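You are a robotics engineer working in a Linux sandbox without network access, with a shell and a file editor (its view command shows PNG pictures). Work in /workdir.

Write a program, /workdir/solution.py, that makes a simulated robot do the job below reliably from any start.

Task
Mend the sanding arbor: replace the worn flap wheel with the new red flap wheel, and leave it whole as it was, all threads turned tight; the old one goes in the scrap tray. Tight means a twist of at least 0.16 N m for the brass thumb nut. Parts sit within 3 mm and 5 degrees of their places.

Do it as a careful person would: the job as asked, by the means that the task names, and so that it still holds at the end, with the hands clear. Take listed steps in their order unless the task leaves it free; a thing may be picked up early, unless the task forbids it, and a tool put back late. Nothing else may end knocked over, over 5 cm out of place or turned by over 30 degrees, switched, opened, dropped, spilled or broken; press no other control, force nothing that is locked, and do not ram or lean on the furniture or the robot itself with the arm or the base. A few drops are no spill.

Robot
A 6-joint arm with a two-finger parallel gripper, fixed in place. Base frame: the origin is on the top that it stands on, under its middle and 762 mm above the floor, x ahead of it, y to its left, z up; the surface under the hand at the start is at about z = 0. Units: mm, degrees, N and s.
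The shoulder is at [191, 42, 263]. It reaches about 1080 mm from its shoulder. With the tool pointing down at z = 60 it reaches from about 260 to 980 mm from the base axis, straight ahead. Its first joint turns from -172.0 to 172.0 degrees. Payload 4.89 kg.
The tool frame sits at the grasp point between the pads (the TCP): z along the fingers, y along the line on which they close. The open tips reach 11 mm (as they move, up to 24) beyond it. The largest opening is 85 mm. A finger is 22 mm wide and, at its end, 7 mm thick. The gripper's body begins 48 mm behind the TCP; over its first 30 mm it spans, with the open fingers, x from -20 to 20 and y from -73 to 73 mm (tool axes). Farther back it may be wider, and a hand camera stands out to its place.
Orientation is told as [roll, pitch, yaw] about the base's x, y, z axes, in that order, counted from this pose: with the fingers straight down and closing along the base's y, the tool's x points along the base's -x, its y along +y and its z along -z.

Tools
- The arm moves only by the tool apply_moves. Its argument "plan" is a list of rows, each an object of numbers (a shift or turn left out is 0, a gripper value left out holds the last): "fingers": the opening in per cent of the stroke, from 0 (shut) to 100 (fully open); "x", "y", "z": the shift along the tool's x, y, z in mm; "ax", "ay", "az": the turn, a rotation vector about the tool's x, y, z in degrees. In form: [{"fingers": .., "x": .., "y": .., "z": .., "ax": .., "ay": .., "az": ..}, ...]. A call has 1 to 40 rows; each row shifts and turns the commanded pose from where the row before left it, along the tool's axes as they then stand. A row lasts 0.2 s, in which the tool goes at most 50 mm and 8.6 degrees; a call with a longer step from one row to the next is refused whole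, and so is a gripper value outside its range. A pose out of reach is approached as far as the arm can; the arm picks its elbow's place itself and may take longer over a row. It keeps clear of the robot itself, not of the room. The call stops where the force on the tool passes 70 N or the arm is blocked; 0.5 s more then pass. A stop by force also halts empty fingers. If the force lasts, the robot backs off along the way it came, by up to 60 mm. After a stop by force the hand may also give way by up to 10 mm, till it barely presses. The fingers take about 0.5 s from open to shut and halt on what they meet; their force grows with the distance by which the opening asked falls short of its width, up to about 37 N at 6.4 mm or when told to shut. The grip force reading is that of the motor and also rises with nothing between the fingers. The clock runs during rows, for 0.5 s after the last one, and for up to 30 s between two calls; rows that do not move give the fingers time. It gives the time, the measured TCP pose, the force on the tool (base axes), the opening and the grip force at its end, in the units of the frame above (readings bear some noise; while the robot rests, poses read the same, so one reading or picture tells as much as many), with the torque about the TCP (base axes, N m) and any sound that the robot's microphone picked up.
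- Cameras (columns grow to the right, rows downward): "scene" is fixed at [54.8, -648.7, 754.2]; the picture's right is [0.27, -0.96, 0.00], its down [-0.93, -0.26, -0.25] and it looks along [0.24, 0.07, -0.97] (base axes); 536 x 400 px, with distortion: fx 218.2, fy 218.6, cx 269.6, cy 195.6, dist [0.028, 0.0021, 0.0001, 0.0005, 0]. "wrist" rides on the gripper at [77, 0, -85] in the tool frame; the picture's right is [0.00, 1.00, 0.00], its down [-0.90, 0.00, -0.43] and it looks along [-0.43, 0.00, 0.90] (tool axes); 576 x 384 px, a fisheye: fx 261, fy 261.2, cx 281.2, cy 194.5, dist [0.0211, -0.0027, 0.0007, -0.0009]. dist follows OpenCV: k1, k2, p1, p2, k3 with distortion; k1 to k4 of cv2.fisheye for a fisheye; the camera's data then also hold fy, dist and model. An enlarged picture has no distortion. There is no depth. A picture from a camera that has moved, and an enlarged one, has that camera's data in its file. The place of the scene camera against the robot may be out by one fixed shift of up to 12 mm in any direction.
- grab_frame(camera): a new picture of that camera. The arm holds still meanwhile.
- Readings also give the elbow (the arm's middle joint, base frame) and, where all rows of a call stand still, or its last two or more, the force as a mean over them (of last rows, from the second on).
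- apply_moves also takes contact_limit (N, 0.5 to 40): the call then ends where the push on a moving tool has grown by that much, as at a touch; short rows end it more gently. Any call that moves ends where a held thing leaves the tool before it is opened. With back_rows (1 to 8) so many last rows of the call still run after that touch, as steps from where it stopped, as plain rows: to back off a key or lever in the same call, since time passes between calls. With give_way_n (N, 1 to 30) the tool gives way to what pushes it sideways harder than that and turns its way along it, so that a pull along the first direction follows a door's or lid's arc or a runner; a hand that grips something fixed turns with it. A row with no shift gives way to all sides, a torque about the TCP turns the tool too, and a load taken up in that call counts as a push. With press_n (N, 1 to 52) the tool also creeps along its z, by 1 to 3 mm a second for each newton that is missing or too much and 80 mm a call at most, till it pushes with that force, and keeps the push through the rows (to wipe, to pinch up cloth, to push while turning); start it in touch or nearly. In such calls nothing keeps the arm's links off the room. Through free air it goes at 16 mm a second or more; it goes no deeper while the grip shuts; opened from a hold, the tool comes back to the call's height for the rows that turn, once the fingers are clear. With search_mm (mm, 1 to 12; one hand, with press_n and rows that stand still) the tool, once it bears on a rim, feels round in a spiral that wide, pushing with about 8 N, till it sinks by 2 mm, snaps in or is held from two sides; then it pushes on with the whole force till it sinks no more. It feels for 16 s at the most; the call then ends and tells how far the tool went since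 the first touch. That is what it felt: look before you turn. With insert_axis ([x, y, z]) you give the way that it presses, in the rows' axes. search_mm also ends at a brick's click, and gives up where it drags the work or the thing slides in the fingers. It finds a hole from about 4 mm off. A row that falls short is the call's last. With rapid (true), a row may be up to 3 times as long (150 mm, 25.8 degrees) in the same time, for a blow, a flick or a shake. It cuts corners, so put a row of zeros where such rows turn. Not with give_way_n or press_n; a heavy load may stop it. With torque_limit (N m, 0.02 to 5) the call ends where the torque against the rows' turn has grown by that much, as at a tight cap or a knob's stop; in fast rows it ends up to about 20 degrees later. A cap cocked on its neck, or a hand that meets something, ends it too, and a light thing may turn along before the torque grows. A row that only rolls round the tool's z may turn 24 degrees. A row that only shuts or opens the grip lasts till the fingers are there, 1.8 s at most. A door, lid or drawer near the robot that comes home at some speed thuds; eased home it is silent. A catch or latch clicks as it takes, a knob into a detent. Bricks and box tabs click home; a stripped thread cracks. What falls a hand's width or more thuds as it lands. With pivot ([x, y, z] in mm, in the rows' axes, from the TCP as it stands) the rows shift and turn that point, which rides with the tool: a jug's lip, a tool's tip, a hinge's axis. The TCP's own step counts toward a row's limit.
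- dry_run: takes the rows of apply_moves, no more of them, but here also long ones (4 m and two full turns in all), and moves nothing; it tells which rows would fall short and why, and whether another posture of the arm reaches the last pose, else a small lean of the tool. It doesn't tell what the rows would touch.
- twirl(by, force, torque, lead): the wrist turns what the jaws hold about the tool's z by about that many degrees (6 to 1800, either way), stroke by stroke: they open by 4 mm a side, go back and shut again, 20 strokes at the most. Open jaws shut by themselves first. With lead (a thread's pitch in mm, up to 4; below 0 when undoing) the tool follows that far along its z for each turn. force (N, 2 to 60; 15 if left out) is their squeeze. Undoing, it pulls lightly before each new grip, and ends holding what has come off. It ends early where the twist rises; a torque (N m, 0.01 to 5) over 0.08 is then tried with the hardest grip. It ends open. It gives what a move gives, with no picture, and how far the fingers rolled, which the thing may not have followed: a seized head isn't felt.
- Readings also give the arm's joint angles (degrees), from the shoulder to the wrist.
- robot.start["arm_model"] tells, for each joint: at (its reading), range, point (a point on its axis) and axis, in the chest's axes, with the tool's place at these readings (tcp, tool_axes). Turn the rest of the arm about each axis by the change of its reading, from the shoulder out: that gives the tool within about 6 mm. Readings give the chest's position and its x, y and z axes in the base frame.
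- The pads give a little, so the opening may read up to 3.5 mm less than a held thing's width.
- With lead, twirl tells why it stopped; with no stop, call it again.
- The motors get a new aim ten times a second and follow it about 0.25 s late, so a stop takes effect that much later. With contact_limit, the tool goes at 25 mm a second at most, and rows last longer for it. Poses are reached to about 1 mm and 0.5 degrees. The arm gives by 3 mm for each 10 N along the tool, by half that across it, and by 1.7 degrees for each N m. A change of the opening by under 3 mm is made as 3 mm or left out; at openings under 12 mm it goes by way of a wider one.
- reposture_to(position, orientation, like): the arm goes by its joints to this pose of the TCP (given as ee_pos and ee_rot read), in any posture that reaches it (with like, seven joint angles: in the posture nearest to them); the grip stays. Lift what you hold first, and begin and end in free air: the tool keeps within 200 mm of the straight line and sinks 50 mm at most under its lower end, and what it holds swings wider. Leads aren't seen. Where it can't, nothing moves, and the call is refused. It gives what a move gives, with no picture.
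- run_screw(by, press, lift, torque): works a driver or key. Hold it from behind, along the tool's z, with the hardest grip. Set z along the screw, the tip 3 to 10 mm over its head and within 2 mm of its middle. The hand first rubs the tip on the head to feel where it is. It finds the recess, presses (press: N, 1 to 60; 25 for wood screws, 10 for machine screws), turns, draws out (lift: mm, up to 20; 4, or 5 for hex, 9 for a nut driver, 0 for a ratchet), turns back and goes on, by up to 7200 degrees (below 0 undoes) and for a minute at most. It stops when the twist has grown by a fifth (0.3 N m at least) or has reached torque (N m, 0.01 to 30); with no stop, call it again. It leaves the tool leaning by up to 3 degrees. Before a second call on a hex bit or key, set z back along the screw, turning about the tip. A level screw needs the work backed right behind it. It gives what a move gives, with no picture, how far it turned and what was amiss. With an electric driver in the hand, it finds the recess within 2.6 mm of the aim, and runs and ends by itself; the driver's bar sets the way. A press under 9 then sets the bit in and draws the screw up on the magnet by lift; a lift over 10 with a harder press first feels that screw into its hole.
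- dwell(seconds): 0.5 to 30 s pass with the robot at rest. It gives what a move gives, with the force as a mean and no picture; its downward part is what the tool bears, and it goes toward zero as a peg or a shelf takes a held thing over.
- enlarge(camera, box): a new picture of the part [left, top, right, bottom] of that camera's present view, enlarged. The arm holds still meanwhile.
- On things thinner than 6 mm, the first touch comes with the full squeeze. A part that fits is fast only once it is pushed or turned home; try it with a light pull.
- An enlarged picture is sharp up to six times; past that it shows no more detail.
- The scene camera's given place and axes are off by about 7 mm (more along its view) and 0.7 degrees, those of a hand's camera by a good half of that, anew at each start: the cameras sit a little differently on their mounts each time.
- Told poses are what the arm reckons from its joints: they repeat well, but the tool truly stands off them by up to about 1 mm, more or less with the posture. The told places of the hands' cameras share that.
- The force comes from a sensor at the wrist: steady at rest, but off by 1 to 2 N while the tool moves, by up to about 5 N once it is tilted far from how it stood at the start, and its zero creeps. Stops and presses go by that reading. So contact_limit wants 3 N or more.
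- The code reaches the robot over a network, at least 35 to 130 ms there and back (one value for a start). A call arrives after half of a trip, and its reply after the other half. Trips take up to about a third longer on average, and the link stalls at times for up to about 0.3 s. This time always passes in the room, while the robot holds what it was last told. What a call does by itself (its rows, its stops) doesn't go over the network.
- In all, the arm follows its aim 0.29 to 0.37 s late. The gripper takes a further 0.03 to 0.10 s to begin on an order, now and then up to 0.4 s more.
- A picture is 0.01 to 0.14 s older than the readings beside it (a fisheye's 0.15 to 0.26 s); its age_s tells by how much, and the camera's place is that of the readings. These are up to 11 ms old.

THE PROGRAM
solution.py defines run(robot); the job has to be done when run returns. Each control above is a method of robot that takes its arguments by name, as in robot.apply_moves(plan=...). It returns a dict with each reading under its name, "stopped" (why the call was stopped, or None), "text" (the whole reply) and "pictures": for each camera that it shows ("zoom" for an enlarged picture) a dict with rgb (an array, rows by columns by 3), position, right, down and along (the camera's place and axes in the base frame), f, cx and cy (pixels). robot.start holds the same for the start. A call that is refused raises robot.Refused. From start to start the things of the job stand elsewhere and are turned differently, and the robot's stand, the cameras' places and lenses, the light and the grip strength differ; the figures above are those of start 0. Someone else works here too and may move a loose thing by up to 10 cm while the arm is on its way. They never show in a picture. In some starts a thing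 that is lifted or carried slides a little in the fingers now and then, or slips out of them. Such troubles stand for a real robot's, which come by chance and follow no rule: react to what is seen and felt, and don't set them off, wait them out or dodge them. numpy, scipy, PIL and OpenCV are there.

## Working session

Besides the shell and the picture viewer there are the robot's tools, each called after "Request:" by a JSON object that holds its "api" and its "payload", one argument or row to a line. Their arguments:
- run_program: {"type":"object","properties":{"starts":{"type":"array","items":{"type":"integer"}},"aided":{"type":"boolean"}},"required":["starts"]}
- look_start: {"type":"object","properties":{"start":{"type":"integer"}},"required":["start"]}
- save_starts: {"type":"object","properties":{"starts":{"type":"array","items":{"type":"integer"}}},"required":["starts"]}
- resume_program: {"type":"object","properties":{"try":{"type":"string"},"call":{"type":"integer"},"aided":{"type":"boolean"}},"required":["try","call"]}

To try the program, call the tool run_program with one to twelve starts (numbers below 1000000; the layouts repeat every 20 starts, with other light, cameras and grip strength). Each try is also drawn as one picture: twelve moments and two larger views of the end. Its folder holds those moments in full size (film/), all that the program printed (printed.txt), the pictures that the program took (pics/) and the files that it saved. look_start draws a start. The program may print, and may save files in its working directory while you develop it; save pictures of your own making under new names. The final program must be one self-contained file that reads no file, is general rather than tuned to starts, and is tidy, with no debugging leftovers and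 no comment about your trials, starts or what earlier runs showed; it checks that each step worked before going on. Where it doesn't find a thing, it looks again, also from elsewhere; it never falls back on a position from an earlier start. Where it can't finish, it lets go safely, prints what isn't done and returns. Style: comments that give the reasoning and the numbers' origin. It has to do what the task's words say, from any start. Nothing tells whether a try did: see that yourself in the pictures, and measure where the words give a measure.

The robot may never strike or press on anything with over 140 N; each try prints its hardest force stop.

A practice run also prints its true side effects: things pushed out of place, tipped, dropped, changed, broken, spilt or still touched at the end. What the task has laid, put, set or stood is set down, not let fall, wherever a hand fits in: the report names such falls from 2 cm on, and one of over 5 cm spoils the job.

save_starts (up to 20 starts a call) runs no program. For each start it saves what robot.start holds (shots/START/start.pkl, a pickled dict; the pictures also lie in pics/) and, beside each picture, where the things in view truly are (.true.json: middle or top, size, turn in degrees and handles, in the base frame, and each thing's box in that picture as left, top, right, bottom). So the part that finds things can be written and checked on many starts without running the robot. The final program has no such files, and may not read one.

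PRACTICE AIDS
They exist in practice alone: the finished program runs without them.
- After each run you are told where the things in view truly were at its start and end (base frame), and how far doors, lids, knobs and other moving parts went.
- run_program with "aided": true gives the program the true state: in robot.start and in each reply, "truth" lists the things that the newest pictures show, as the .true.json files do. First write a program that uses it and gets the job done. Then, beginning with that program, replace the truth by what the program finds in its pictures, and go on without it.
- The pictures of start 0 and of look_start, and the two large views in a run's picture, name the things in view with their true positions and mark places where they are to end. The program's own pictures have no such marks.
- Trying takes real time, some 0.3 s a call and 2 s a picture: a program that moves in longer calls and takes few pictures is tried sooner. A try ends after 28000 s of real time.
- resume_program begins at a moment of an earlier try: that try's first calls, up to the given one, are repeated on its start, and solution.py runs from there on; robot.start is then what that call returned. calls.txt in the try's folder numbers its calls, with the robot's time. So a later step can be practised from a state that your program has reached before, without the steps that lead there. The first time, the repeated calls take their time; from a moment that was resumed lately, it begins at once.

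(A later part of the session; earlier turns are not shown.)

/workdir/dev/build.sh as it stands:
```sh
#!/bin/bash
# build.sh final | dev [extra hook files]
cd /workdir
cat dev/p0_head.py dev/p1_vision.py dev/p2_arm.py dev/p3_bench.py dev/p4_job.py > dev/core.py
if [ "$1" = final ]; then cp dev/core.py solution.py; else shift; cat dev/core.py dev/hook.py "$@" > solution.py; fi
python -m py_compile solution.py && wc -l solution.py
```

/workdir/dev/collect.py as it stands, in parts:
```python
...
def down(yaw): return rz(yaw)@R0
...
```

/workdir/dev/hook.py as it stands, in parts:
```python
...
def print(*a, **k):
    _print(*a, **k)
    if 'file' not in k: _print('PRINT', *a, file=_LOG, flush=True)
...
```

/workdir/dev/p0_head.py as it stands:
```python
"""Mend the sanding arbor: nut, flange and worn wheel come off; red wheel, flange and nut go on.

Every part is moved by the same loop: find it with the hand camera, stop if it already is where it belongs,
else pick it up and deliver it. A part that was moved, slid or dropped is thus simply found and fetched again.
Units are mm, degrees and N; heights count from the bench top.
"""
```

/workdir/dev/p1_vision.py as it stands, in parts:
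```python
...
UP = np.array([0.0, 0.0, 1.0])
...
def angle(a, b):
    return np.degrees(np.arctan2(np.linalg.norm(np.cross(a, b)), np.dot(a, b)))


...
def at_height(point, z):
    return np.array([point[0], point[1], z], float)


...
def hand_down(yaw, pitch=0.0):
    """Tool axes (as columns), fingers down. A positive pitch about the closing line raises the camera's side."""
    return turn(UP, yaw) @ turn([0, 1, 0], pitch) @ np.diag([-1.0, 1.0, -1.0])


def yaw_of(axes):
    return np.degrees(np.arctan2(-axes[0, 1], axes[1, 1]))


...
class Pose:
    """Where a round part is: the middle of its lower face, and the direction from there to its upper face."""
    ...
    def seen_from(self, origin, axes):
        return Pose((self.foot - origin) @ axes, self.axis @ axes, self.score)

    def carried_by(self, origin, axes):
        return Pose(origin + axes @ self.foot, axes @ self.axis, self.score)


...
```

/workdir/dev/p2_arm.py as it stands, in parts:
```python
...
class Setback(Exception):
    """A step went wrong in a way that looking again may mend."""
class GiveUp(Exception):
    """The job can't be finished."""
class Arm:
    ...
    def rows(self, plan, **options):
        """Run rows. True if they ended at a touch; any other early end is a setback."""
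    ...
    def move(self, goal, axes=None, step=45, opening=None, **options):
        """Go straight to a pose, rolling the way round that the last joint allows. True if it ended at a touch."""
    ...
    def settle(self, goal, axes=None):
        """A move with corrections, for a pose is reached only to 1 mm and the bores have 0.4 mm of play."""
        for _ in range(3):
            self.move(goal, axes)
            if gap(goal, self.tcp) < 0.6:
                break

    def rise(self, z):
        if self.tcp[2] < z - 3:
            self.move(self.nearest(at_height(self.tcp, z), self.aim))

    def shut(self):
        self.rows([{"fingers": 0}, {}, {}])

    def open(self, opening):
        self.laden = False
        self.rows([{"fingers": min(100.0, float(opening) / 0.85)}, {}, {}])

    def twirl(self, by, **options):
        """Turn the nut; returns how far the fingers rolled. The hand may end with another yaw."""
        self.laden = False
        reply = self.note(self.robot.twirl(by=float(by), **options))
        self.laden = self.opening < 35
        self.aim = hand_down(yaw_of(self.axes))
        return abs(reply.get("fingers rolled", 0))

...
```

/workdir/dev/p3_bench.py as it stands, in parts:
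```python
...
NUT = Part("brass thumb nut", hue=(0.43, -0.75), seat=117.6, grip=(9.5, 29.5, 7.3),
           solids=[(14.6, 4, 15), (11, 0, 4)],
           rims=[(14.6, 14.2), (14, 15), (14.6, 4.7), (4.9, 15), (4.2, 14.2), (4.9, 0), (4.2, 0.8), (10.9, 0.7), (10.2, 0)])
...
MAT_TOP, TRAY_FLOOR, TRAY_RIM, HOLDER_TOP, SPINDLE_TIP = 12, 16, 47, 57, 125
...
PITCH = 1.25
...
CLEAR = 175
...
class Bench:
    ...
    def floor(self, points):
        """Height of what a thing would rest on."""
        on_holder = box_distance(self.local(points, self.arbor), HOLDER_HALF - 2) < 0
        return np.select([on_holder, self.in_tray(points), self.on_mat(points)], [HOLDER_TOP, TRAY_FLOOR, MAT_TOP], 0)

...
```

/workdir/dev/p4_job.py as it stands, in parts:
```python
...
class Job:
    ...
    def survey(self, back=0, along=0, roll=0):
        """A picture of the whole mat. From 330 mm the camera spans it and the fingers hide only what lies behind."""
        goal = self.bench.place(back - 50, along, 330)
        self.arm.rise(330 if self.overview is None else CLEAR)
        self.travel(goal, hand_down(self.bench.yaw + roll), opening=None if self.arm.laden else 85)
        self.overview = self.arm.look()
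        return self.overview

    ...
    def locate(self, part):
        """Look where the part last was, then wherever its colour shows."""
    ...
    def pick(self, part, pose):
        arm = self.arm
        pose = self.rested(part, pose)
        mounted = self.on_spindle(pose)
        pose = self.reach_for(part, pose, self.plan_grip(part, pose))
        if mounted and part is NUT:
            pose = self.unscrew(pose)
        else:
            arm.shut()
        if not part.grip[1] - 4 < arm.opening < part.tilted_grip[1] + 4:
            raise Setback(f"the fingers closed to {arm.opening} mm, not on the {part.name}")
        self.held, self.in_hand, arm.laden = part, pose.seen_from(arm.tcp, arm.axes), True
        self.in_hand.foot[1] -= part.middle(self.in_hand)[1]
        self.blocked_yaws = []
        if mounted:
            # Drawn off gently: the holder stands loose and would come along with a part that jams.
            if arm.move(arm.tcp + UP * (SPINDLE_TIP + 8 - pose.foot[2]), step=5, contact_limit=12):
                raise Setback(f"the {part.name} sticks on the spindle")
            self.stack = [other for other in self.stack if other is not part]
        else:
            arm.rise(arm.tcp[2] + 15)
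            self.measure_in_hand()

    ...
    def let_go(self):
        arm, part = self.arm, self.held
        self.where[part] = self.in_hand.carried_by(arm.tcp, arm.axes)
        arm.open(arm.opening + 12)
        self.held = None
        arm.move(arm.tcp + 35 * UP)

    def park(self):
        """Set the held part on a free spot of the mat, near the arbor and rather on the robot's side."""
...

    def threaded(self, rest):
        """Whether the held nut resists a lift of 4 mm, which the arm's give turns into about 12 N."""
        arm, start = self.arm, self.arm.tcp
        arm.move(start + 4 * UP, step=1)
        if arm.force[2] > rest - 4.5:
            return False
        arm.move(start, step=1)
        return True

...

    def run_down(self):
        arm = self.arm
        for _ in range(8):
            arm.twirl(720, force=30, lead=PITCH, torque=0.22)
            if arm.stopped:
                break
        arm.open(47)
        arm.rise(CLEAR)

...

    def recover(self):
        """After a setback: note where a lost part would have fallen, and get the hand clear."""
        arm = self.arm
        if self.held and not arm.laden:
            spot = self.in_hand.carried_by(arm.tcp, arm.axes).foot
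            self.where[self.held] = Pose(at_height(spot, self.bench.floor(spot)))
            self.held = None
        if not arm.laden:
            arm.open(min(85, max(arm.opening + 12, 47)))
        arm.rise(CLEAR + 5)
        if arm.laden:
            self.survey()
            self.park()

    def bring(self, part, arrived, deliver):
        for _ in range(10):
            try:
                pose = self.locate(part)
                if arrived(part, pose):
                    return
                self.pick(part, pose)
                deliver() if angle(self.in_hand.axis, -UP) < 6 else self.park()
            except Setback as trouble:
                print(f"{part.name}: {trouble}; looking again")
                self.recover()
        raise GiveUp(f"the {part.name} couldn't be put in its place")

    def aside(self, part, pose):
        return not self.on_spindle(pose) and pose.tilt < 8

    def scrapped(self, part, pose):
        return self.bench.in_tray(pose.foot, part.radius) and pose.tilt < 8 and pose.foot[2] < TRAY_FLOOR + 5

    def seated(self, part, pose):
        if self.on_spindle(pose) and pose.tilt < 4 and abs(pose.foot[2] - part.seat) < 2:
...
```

Request:
{"api": "run_program", "payload": {
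  "starts": [2,5,3,16],
  "aided": true
}}

```text
start 2: the program ran to its end; ended at 493 s after 185 calls; force stops 1, the hardest at 70 N; side effects: wheel arbor was pushed out of place; wheel nut is still touched; picture: runs/014_start2/film.png
truly, at the start (base frame, mm): red flap wheel middle [356.0, -620.0, 27.0], turned 122.0 degrees; clamping flange middle [245.0, -720.0, 111.0], turned -90.0 degrees; brass thumb nut middle [245.0, -720.0, 125.0], turned -90.0 degrees; worn flap wheel middle [245.0, -720.0, 89.0], turned -90.0 degrees; scrap tray top [245.0, -925.0, 16.0], turned -90.0 degrees; drill bit middle [400.0, -269.0, 65.0], turned -90.0 degrees; drill bit middle [400.0, -217.0, 65.0], turned -90.0 degrees; drill bit middle [400.0, -191.0, 65.0], turned -90.0 degrees; drill power switch middle [525.0, -318.0, 46.0], turned to 0.0 degrees (shut 0.0, open 90.0); bit stand middle [400.0, -230.0, 20.0], turned -90.0 degrees; extraction switch middle [525.0, -402.0, 46.0], turned to 0.0 degrees (shut 0.0, open 90.0); blue flap wheel middle [200.0, -530.0, 27.0], turned -90.0 degrees; flap wheel leaflet middle [545.0, -676.0, 143.0], turned -89.0 degrees
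truly, at the end (base frame, mm): red flap wheel middle [242.0, -610.0, 89.0], turned -59.0 degrees; clamping flange middle [243.0, -610.0, 111.0], turned 89.0 degrees; brass thumb nut middle [243.0, -609.0, 132.0], turned -135.0 degrees; worn flap wheel middle [244.0, -920.0, 31.0], turned -150.0 degrees; scrap tray top [245.0, -925.0, 16.0], turned -90.0 degrees; arbor holder middle [243.0, -609.0, 69.0], turned 89.0 degrees; blue flap wheel middle [200.0, -529.0, 27.0], turned -90.0 degrees; flap wheel board middle [300.0, -720.0, 15.0], turned -90.0 degrees; flap wheel leaflet middle [545.0, -676.0, 143.0], turned -89.0 degrees; scrap tray middle [245.0, -925.0, 30.0], turned -90.0 degrees; drill bit middle [400.0, -269.0, 65.0], turned -90.0 degrees; bit stand middle [400.0, -230.0, 20.0], turned -90.0 degrees; drill bit middle [400.0, -217.0, 65.0], turned -90.0 degrees
truly, parts that move: drill power switch turns from 0 (shut) to 90 (open) degrees: 0 at the start, 0 to 0 on the way, 0 at the end; extraction switch turns from 0 (shut) to 90 (open) degrees: 0 at the start, 0 to 0 on the way, 0 at the end
brass thumb nut: the part slipped out of the fingers; looking again
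brass thumb nut: the nut didn't catch the thread; looking again
stopped in row 4: the force on the tool passed its limit at 70 N (the readings are from after the stop); the commanded pose is now the measured one. Not done: put on the nut, tighten the nut

start 5: the program ran to its end; ended at 485 s after 189 calls; force stops 0; side effects: wheel arbor was dropped, not set down; picture: runs/014_start5/film.png
truly, at the start (base frame, mm): red flap wheel middle [93.0, -657.0, 25.0], turned -164.0 degrees; clamping flange middle [195.0, -670.0, 111.0], turned -90.0 degrees; brass thumb nut middle [195.0, -670.0, 125.0], turned -90.0 degrees; worn flap wheel middle [195.0, -670.0, 89.0], turned -90.0 degrees; scrap tray top [195.0, -875.0, 16.0], turned -90.0 degrees; blue flap wheel middle [150.0, -480.0, 27.0], turned -90.0 degrees; arbor holder middle [195.0, -670.0, 69.0], turned -90.0 degrees; flap wheel board middle [250.0, -670.0, 15.0], turned -90.0 degrees
truly, at the end (base frame, mm): red flap wheel middle [204.0, -662.0, 89.0], turned -12.0 degrees; clamping flange middle [204.0, -662.0, 111.0], turned 51.0 degrees; brass thumb nut middle [204.0, -662.0, 132.0], turned -114.0 degrees; worn flap wheel middle [201.0, -873.0, 31.0], turned -95.0 degrees; scrap tray top [195.0, -875.0, 16.0], turned -90.0 degrees; arbor holder middle [204.0, -662.0, 69.0], turned 75.0 degrees; flap wheel board middle [250.0, -670.0, 15.0], turned -90.0 degrees; blue flap wheel middle [150.0, -480.0, 27.0], turned -90.0 degrees; flap wheel leaflet middle [490.0, -670.0, 143.0], turned -90.0 degrees; scrap tray middle [195.0, -875.0, 30.0], turned -90.0 degrees
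truly, parts that move: extraction switch turns from 0 (shut) to 90 (open) degrees: 0 at the start, 0 to 0 on the way, 0 at the end; drill power switch turns from 0 (shut) to 90 (open) degrees: 0 at the start, 0 to 0 on the way, 0 at the end
brass thumb nut: the nut didn't catch the thread; looking again
the part slipped out of the fingers. Not done: put on the nut, tighten the nut

start 3: the program ran to its end; ended at 498 s after 190 calls; force stops 1, the hardest at 70 N; side effects: wheel arbor was pushed out of place; wheel nut is still touched; picture: runs/014_start3/film.png
truly, at the start (base frame, mm): red flap wheel middle [298.0, -518.0, 27.0], turned -30.0 degrees; clamping flange middle [195.0, -670.0, 111.0], turned -90.0 degrees; brass thumb nut middle [195.0, -670.0, 125.0], turned -90.0 degrees; worn flap wheel middle [195.0, -670.0, 89.0], turned -90.0 degrees; scrap tray top [195.0, -875.0, 16.0], turned -90.0 degrees; extraction switch middle [475.0, -352.0, 46.0], turned to 0.0 degrees (shut 0.0, open 90.0); drill bit middle [350.0, -219.0, 65.0], turned -90.0 degrees; drill power switch middle [475.0, -268.0, 46.0], turned to 0.0 degrees (shut 0.0, open 90.0); flap wheel leaflet middle [493.0, -686.0, 143.0], turned -90.0 degrees; blue flap wheel middle [150.0, -480.0, 27.0], turned -90.0 degrees; drill bit middle [350.0, -167.0, 65.0], turned -90.0 degrees; drill bit middle [350.0, -141.0, 65.0], turned -90.0 degrees; bit stand middle [350.0, -180.0, 20.0], turned -90.0 degrees; flap wheel board middle [250.0, -670.0, 15.0], turned -90.0 degrees; arbor holder middle [195.0, -670.0, 69.0], turned -90.0 degrees
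truly, at the end (base frame, mm): red flap wheel middle [184.0, -560.0, 89.0], turned 89.0 degrees; clamping flange middle [184.0, -561.0, 111.0], turned 15.0 degrees; brass thumb nut middle [184.0, -561.0, 132.0], turned -135.0 degrees; worn flap wheel middle [201.0, -864.0, 31.0], turned -90.0 degrees; scrap tray top [195.0, -875.0, 16.0], turned -90.0 degrees; arbor holder middle [184.0, -561.0, 69.0], turned 27.0 degrees; blue flap wheel middle [150.0, -480.0, 27.0], turned -90.0 degrees; flap wheel board middle [250.0, -670.0, 15.0], turned -90.0 degrees; flap wheel leaflet middle [493.0, -686.0, 143.0], turned -90.0 degrees; scrap tray middle [195.0, -875.0, 30.0], turned -90.0 degrees; extraction switch middle [475.0, -352.0, 46.0], turned to 0.0 degrees (shut 0.0, open 90.0); drill power switch middle [475.0, -268.0, 46.0], turned to 0.0 degrees (shut 0.0, open 90.0); bit stand middle [350.0, -180.0, 20.0], turned -90.0 degrees
truly, parts that move: extraction switch turns from 0 (shut) to 90 (open) degrees: 0 at the start, 0 to 0 on the way, 0 at the end; drill power switch turns from 0 (shut) to 90 (open) degrees: 0 at the start, 0 to 0 on the way, 0 at the end
brass thumb nut: the nut didn't catch the thread; looking again
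stopped in row 4: the force on the tool passed its limit at 70 N (the readings are from after the stop); the commanded pose is now the measured one. Not done: put on the nut, tighten the nut

start 16: the program ran to its end; ended at 656 s after 204 calls; force stops 0; side effects: none; picture: runs/014_start16/film.png
truly, at the start (base frame, mm): red flap wheel middle [191.0, -467.0, 27.0], turned -156.0 degrees; clamping flange middle [195.0, -570.0, 111.0], turned -90.0 degrees; brass thumb nut middle [195.0, -570.0, 125.0], turned -90.0 degrees; worn flap wheel middle [195.0, -570.0, 89.0], turned -90.0 degrees; scrap tray top [195.0, -775.0, 16.0], turned -90.0 degrees
truly, at the end (base frame, mm): red flap wheel middle [195.0, -569.0, 89.0], turned -86.0 degrees; clamping flange middle [194.0, -569.0, 111.0], turned -93.0 degrees; brass thumb nut middle [194.0, -569.0, 125.0], turned 6.0 degrees; worn flap wheel middle [191.0, -777.0, 31.0], turned -90.0 degrees; scrap tray top [195.0, -775.0, 16.0], turned -90.0 degrees; arbor holder middle [194.0, -569.0, 69.0], turned -90.0 degrees; flap wheel board middle [250.0, -570.0, 15.0], turned -90.0 degrees; blue flap wheel middle [150.0, -380.0, 27.0], turned -90.0 degrees; scrap tray middle [195.0, -775.0, 30.0], turned -90.0 degrees; flap wheel leaflet middle [489.0, -570.0, 143.0], turned -90.0 degrees
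truly, parts that move: drill power switch turns from 0 (shut) to 90 (open) degrees: 0 at the start, 0 to 0 on the way, 0 at the end; extraction switch turns from 0 (shut) to 90 (open) degrees: 0 at the start, 0 to 0 on the way, 0 at the end
clamping flange: the part slipped out of the fingers; looking again
done
```

```bash
cd /workdir && for s in 3 5; do grep -B14 -A6 "didn't catch" runs/014_start$s/log.txt | cut -c1-200; echo; done; echo; tail -42 runs/014_start16/log.txt | cut -c1-200; grep -B5 -A1 "slipped" runs/014_start2/log.txt runs/014_start16/log.txt -h | cut -c1-200
```

```text
    FIT confirm<reach_for brass thumb nut [172] mid [184.4 -560.0 19.4] axis [0.0 -0.1] t0.1 score 0.71 TRUE [184 -560 20] y-145 t0 0.2s
173 466.6 apply shut<pick [184.5 -560.6 37.6] [0.1 0.0 -59.8] F [0.1 -0.8 -0.0] Mz -0.01 w 30.1     
174 467.9 apply pick<bring [184.5 -560.6 53.2] [0.1 0.0 -59.8] F [0.1 -0.2 -0.7] Mz -0.02 w 30.1     
    FIT measure_in_hand<pick brass thumb nut [175] mid [184.2 -560.1 35.1] axis [0.7 0.2] t0.7 score 0.75 TRUE [184 -560 35] y-145 t1 0.2s
176 469.9 apply mount<bring [184.5 -559.9 174.7] [0.1 0.0 -60.3] F [0.2 -0.1 -0.8] Mz -0.03 w 30.1     
177 472.6 apply mount<bring [246.3 -669.4 179.8] [-0.4 0.1 0.0] F [0.3 -0.6 -0.7] Mz -0.01 w 30.1     
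    FIT confirm<mount clamping flange [178] mid [195.9 -668.8 110.6] axis [-0.0 -0.0] t0.0 score 0.73 TRUE [195 -669 111] y-101 t0 0.2s
179 474.5 apply mount<bring [195.9 -668.1 161.1] [0.1 0.2 0.0] F [-0.2 -0.4 -0.7] Mz -0.01 w 30.1     
    FIT measure_in_hand<mount brass thumb nut [180] mid [195.3 -668.5 143.0] axis [0.5 0.8] t1.0 score 0.72 TRUE [195 -668 143] y-85 t1 0.2s
181 476.2 apply mount<bring [197.3 -667.8 156.0] [0.1 0.2 0.0] F [0.4 -0.5 -0.8] Mz 0.0 w 30.1     
182 477.6 apply mount<bring [196.1 -668.1 155.9] [0.2 -0.3 0.0] F [0.3 -0.1 -0.7] Mz 0.01 w 30.1     
183 479.3 apply screw_on<mount [196.1 -669.1 149.8] [0.3 -0.3 0.0] F [0.0 -0.8 0.5] Mz -0.02 w 29.7 contact_limit=5   stopped in row 6: the force on the tool changed by as much as was asked 
184 482.4 apply screw_on<mount [193.9 -669.0 149.1] [0.1 -0.4 179.9] F [-4.1 -0.3 3.6] Mz 0.02 w 29.7 press_n=5    
185 484.5 apply threaded<screw_on [193.9 -668.9 149.1] [0.0 -0.3 179.8] F [-4.3 -3.2 -4.8] Mz -0.03 w 29.7     
PRINT brass thumb nut: the nut didn't catch the thread; looking again
186 486.7 apply recover<bring [196.0 -668.7 181.9] [0.0 0.7 -179.8] F [0.3 0.1 -24.8] Mz -0.01 w 29.7     
187 492.4 apply survey<recover [204.1 -664.5 329.2] [0.1 0.0 -0.2] F [0.3 0.2 -25.0] Mz 0.01 w 29.7     
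189 496.5 apply set_down<park [185.5 -561.0 174.1] [0.1 -0.3 -59.8] F [-0.0 -0.5 -25.5] Mz -0.02 w 29.7     
190 497.8 apply set_down<park [185.7 -563.3 138.2] [0.2 -0.5 -59.8] F [1.3 -0.8 -20.4] Mz -0.02 w 28.7    stopped in row 4: the force on the tool passed its limit at 70 N (the readings are from af 
PRINT stopped in row 4: the force on the tool passed its limit at 70 N (the readings are from after the stop); the commanded pose is now the measured one. Not done: put on the nut, tighten the nut

172 457.8 apply reach_for<pick [195.2 -557.9 37.7] [-0.3 0.0 -49.5] F [-0.4 0.3 -0.7] Mz 0.01 w 48.0 contact_limit=6    
    FIT confirm<reach_for brass thumb nut [173] mid [195.0 -557.9 19.6] axis [0.0 -0.0] t0.0 score 0.74 TRUE [195 -558 20] y-146 t0 0.2s
174 459.5 apply shut<pick [195.2 -558.0 37.8] [-0.3 0.0 -49.5] F [-0.3 0.1 -0.5] Mz 0.0 w 29.5     
175 460.8 apply pick<bring [195.5 -558.1 52.4] [0.2 -0.2 -50.0] F [-0.4 0.5 -1.3] Mz 0.0 w 29.5     
    FIT measure_in_hand<pick brass thumb nut [176] mid [195.7 -557.6 34.3] axis [-0.7 -0.4] t0.8 score 0.76 TRUE [195 -558 34] y-147 t2 0.2s
177 462.7 apply mount<bring [195.8 -558.7 175.7] [-0.3 0.2 -50.1] F [-0.6 0.9 -1.2] Mz 0.01 w 29.5     
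178 465.2 apply mount<bring [245.3 -669.1 179.2] [0.0 -0.3 -0.2] F [-0.3 0.2 -1.0] Mz 0.01 w 29.5     
    FIT confirm<mount clamping flange [179] mid [195.2 -668.5 110.6] axis [0.0 0.0] t0.0 score 0.69 TRUE [195 -669 111] y-90 t0 0.2s
180 466.9 apply mount<bring [195.6 -669.1 160.6] [0.4 0.3 -0.2] F [-0.7 0.4 -1.1] Mz 0.0 w 29.5     
    FIT measure_in_hand<mount brass thumb nut [181] mid [195.3 -668.5 142.6] axis [0.6 -1.1] t1.3 score 0.73 TRUE [195 -669 143] y-97 t2 0.2s
182 468.5 apply mount<bring [195.5 -669.1 155.6] [-0.1 0.1 0.3] F [-0.2 0.6 -1.1] Mz 0.0 w 29.5     
183 470.1 apply screw_on<mount [195.4 -668.5 150.0] [0.0 0.1 0.3] F [-2.0 2.6 -2.5] Mz 0.01 w 29.5 contact_limit=5   stopped in row 6: the force on the tool changed by as much as was asked 
184 473.2 apply screw_on<mount [194.3 -668.8 149.3] [-0.1 0.1 180.0] F [-4.4 5.1 4.4] Mz 0.04 w 29.5 press_n=5    
185 475.3 apply threaded<screw_on [194.4 -668.8 149.3] [-0.1 0.0 179.9] F [-4.3 2.9 -1.9] Mz 0.03 w 29.5     
PRINT brass thumb nut: the nut didn't catch the thread; looking again
186 477.4 apply recover<bring [194.8 -668.9 181.7] [0.3 0.1 179.9] F [-0.5 0.6 -25.1] Mz 0.01 w 29.5     
187 483.1 apply survey<recover [206.3 -669.9 328.8] [0.1 -0.2 0.0] F [-0.2 0.3 -25.0] Mz 0.0 w 29.5     
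189 484.6 apply set_down<park [203.7 -648.6 301.4] [-0.2 -0.1 -11.1] F [-0.3 0.2 -1.0] Mz 0.01 w 0.0    stopped in row 2: the held thing left the tool 
PRINT the part slipped out of the fingers. Not done: put on the nut, tighten the nut


162 451.7 apply plan_grip<pick [335.6 -507.3 189.9] [-0.2 0.0 0.5] F [0.6 -0.6 0.9] Mz -0.01 w 85.3     
164 453.4 apply reach_for<pick [290.5 -506.9 181.3] [-0.2 0.0 0.5] F [0.3 -0.4 0.5] Mz 0.0 w 47.3     
165 458.9 apply reach_for<pick [289.4 -506.6 71.5] [0.3 -0.2 0.5] F [0.7 -0.3 0.6] Mz 0.0 w 47.3 contact_limit=8    
    FIT confirm<reach_for brass thumb nut [166] mid [289.8 -507.0 19.5] axis [0.0 0.0] t0.0 score 0.66 TRUE [290 -507 20] y-88 t0 0.2s
167 460.5 apply reach_for<pick [290.0 -506.7 71.8] [-0.2 0.0 0.5] F [0.3 -0.4 0.9] Mz 0.01 w 47.3     
168 463.0 apply reach_for<pick [289.3 -506.8 37.3] [0.5 0.2 0.5] F [0.6 -0.2 0.8] Mz 0.01 w 47.3 contact_limit=6    
    FIT confirm<reach_for brass thumb nut [169] mid [289.8 -507.0 19.5] axis [0.0 -0.0] t0.0 score 0.70 TRUE [290 -507 20] y-88 t0 0.2s
170 464.7 apply shut<pick [289.3 -506.8 37.3] [0.5 0.2 0.5] F [0.6 0.1 1.0] Mz 0.0 w 29.9     
171 466.1 apply pick<bring [289.4 -507.0 52.5] [-0.1 0.0 0.5] F [0.6 0.2 -0.4] Mz -0.02 w 29.9     
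    FIT measure_in_hand<pick brass thumb nut [172] mid [290.2 -507.0 34.7] axis [-0.2 0.1] t0.2 score 0.73 TRUE [290 -506 35] y-88 t1 0.2s
173 468.0 apply mount<bring [289.3 -506.5 175.2] [-0.1 0.0 0.5] F [0.4 0.4 0.2] Mz -0.02 w 29.9     
174 469.5 apply mount<bring [246.1 -570.1 179.6] [-0.2 0.1 0.5] F [0.5 -0.4 -0.2] Mz -0.01 w 29.9     
    FIT confirm<mount clamping flange [175] mid [195.2 -570.0 110.6] axis [0.0 0.0] t0.0 score 0.62 TRUE [195 -569 111] y-93 t0 0.1s
176 471.2 apply mount<bring [194.4 -569.3 160.4] [-0.1 0.1 0.5] F [0.6 -0.2 -0.1] Mz 0.0 w 29.9     
    FIT measure_in_hand<mount brass thumb nut [177] mid [195.2 -569.2 142.4] axis [0.2 -0.2] t0.3 score 0.70 TRUE [195 -569 143] y-88 t1 0.2s
178 472.8 apply mount<bring [195.0 -570.2 155.1] [0.3 -0.2 0.5] F [0.6 -0.0 0.2] Mz 0.0 w 29.9     
179 474.1 apply mount<bring [193.9 -570.5 155.9] [-0.1 0.0 0.0] F [0.6 -0.2 -0.1] Mz -0.01 w 29.9     
180 475.8 apply screw_on<mount [194.0 -569.9 149.8] [-0.2 0.0 0.5] F [0.9 -0.7 -1.7] Mz 0.01 w 29.9 contact_limit=5   stopped in row 6: the force on the tool changed by as much as was asked 
181 478.9 apply screw_on<mount [195.0 -569.8 149.0] [0.1 0.3 -179.3] F [4.5 1.8 3.2] Mz 0.03 w 29.9 press_n=5    
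182 481.0 apply threaded<screw_on [195.0 -569.9 149.0] [0.0 0.1 -179.4] F [4.5 -0.4 -5.7] Mz 0.02 w 29.9     
183 482.4 apply threaded<screw_on [195.0 -569.9 149.0] [0.0 0.1 -179.4] F [4.4 -0.6 -6.2] Mz 0.03 w 29.9     
184 533.2 twirl twirl<run_down [193.5 -570.2 145.4] [-1.1 0.0 -179.3] F [0.6 0.0 0.6] Mz 0.0 w 44.7 by=720.0 force=30 lead=1.25 torque=0.22 720.0   
185 584.0 twirl twirl<run_down [194.6 -570.1 143.6] [-1.6 0.2 -179.7] F [0.6 -0.0 0.1] Mz 0.01 w 44.7 by=720.0 force=30 lead=1.25 torque=0.22 720.0   
186 629.5 twirl twirl<run_down [194.4 -569.9 141.0] [-0.3 1.9 -93.5] F [0.6 -0.1 0.4] Mz 0.0 w 44.7 by=720.0 force=30 lead=1.25 torque=0.22 447.0  the twist at the wrist rose to the torque asked for 
187 630.8 apply open<run_down [194.4 -569.9 141.0] [-0.3 1.9 -93.5] F [0.5 -0.0 0.3] Mz 0.0 w 48.1     
188 632.1 apply run_down<screw_on [194.4 -569.3 174.7] [0.0 0.1 -93.5] F [0.7 0.4 0.8] Mz -0.03 w 48.1     
189 635.6 apply inspect<locate [248.8 -503.8 190.0] [-0.3 -0.2 0.7] F [0.6 -0.3 0.3] Mz -0.02 w 84.7     
191 637.4 apply inspect<locate [249.9 -635.8 190.3] [-0.1 0.0 0.2] F [0.9 -0.4 0.9] Mz -0.01 w 84.7     
    FIT inspect<locate brass thumb nut [190, 192] mid [194.8 -569.6 124.8] axis [-0.0 0.0] t0.0 score 0.58 TRUE [194 -569 125] y10 t0 1.6s
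193 640.6 apply reach_for<prove_tight [194.9 -570.4 180.1] [-0.1 0.0 0.7] F [0.3 0.3 0.3] Mz -0.01 w 48.1     
    FIT confirm<reach_for brass thumb nut [194] mid [194.7 -569.4 125.1] axis [0.0 -0.0] t0.0 score 0.65 TRUE [194 -569 125] y10 t0 0.2s
195 642.2 apply reach_for<prove_tight [194.6 -569.1 180.2] [-0.1 0.0 0.7] F [0.8 -0.4 0.4] Mz -0.01 w 48.1     
196 644.8 apply reach_for<prove_tight [194.6 -569.5 143.8] [0.2 0.4 0.2] F [0.6 0.0 0.5] Mz 0.0 w 48.1 contact_limit=6    
    FIT confirm<reach_for brass thumb nut [197] mid [194.8 -569.5 125.1] axis [0.1 0.0] t0.1 score 0.68 TRUE [194 -569 125] y10 t0 0.2s
198 646.5 apply shut<prove_tight [194.6 -569.6 144.2] [0.3 0.4 0.2] F [0.8 0.0 2.1] Mz -0.01 w 29.6     
199 648.2 apply prove_tight<tighten [194.7 -569.6 144.2] [0.2 0.4 -2.6] F [0.7 0.4 3.3] Mz 0.1 w 29.3     
200 650.0 apply prove_tight<tighten [194.8 -569.6 144.1] [0.1 0.4 -5.0] F [0.6 0.3 3.8] Mz 0.22 w 29.3     
201 651.6 apply prove_tight<tighten [194.9 -569.6 144.1] [0.0 0.4 -8.0] F [0.9 0.6 3.8] Mz 0.25 w 29.3     
202 653.1 apply open<prove_tight [194.6 -569.7 143.3] [0.5 0.3 -8.5] F [0.9 0.1 1.2] Mz 0.01 w 47.3     
203 654.7 apply prove_tight<tighten [194.9 -569.1 175.4] [-0.2 -0.1 0.1] F [0.6 0.1 0.4] Mz -0.01 w 47.3     
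204 656.2 apply run<run [194.9 -569.1 260.1] [-0.2 0.0 0.6] F [0.8 0.5 0.9] Mz -0.02 w 47.3     
PRINT done
33 247.0 apply pick<bring [243.2 -720.2 158.4] [0.4 -0.1 -45.2] F [0.0 -0.0 -0.7] Mz -0.02 w 29.9 contact_limit=12    
34 248.7 apply set_down<park [243.7 -720.4 175.7] [0.0 0.1 -44.6] F [-0.2 0.1 -0.7] Mz -0.02 w 29.9     
35 250.4 apply set_down<park [242.1 -607.2 174.4] [0.0 0.0 -60.1] F [-0.1 0.3 -0.9] Mz -0.01 w 29.9     
36 252.1 apply set_down<park [241.6 -608.4 82.8] [0.0 0.0 -60.1] F [-0.1 -0.4 -0.4] Mz 0.01 w 29.9     
37 254.6 apply set_down<park [241.1 -607.4 50.7] [0.0 -0.1 -60.1] F [1.0 0.3 3.1] Mz 0.0 w 0.0 contact_limit=5   stopped in row 6: the force on the tool changed by as much as was asked 
PRINT brass thumb nut: the part slipped out of the fingers; looking again
38 256.7 apply open<recover [241.1 -607.2 50.5] [0.0 0.0 -60.1] F [-0.1 -0.3 0.6] Mz 0.0 w 47.3     
--
    FIT confirm<reach_for clamping flange [58] mid [195.4 -570.4 110.7] axis [-0.1 0.0] t0.1 score 0.72 TRUE [195 -570 111] y-90 t0 0.2s
59 288.6 apply shut<pick [195.7 -569.9 134.2] [-0.2 0.1 0.1] F [0.7 -0.2 1.0] Mz 0.02 w 22.0     
60 290.9 apply pick<bring [195.6 -570.1 162.8] [-0.2 0.1 0.6] F [0.6 0.2 -0.5] Mz -0.01 w 22.0 contact_limit=12    
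61 292.6 apply set_down<park [195.9 -569.7 175.3] [0.3 -0.2 0.6] F [0.6 0.1 -0.2] Mz -0.01 w 22.0     
62 294.1 apply set_down<park [305.7 -582.0 174.5] [-0.1 0.2 30.3] F [1.4 -0.4 0.2] Mz 0.0 w 0.0    stopped in row 6: the held thing left the tool 
PRINT clamping flange: the part slipped out of the fingers; looking again
63 296.0 apply open<recover [305.4 -582.0 174.5] [-0.1 0.1 30.3] F [0.5 -0.3 0.2] Mz 0.0 w 47.3     
```

```bash
cd /workdir && python - <<'E'
p='dev/p4_job.py'; s=open(p).read()
a=s.index("    def threaded(self"); b=s.index("    def run_down(")
s=s[:a]+'''    def sticks(self, lift):
        """Lift what is held, gently: the holder weighs 24 N and would come along. True if it doesn't follow."""
        return self.arm.move(self.arm.tcp + lift * UP, step=1.5 if lift < 10 else 5, contact_limit=10)

    def unscrew(self, pose):
        """Turn the nut up to the spindle's tip; ends holding it, free of the thread."""
        arm, height = self.arm, pose.foot[2]
        above = arm.tcp[2] - height
        for _ in range(16):
            if height < SPINDLE_TIP - 0.3:
                by = np.clip((SPINDLE_TIP - height) * 360 / PITCH, 120, 720)
                height += arm.twirl(-by, force=45, lead=-PITCH) * PITCH / 360
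                continue
            if not arm.laden:
                arm.settle(at_height(self.bench.arbor, SPINDLE_TIP + above))
            arm.shut()
            held = Pose(at_height(self.bench.arbor, arm.tcp[2] - above)).seen_from(arm.tcp, arm.axes)
            if not self.sticks(7):
                return held.carried_by(arm.tcp, arm.axes)
            height -= 0.6
        raise Setback("the nut doesn't come off its thread")

    def screw_on(self, touch):
        """Start the nut without letting go, for it would fall if the thread hadn't caught; then run it down."""
        arm = self.arm
        arm.move(at_height(arm.tcp, touch - 5), step=1.5, contact_limit=5)
        arm.rows([{"az": min(150, 168 - arm.joints[6]) / 10}] * 10, press_n=5)
        arm.aim = hand_down(yaw_of(arm.axes))
        if not self.sticks(8):
            raise Setback("the nut didn't catch the thread")
        self.held = None
        self.where[NUT] = Pose(at_height(self.bench.arbor, NUT.seat))
        self.run_down()

'''+s[b:]
s=s.replace('''            # Drawn off gently: the holder stands loose and would come along with a part that jams.
            if arm.move(arm.tcp + UP * (SPINDLE_TIP + 8 - pose.foot[2]), step=5, contact_limit=12):
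''','''            if self.sticks(max(SPINDLE_TIP + 8 - pose.foot[2], 10)):
''')
a=s.index("    def recover(self"); b=s.index("    def aside(")
s=s[:a]+'''    def recover(self):
        """After a setback: note where a lost part would have fallen, and get the hand empty and clear."""
        arm = self.arm
        if self.held and not arm.laden:
            spot = self.in_hand.carried_by(arm.tcp, arm.axes).foot
            self.where[self.held] = Pose(at_height(spot, self.bench.floor(spot)))
            self.held = None
        if self.held and arm.tcp[2] < CLEAR - 10 and self.sticks(CLEAR - arm.tcp[2]):
            self.let_go()
        if self.held:
            self.survey()
            self.park()
        else:
            arm.open(max(arm.opening + 8, 40))
        arm.rise(CLEAR)

    def bring(self, part, arrived, deliver):
        troubled = False
        for _ in range(14):
            try:
                if troubled:
                    self.recover()
                troubled = False
                pose = self.locate(part)
                if arrived(part, pose):
                    return
                self.pick(part, pose)
                deliver() if angle(self.in_hand.axis, -UP) < 6 else self.park()
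            except Setback as trouble:
                print(f"{part.name}: {trouble}; looking again")
                troubled = True
        raise GiveUp(f"the {part.name} couldn't be put in its place")

'''+s[b:]
open(p,'w').write(s)
E
dev/build.sh dev
```

```text
1285 solution.py
```

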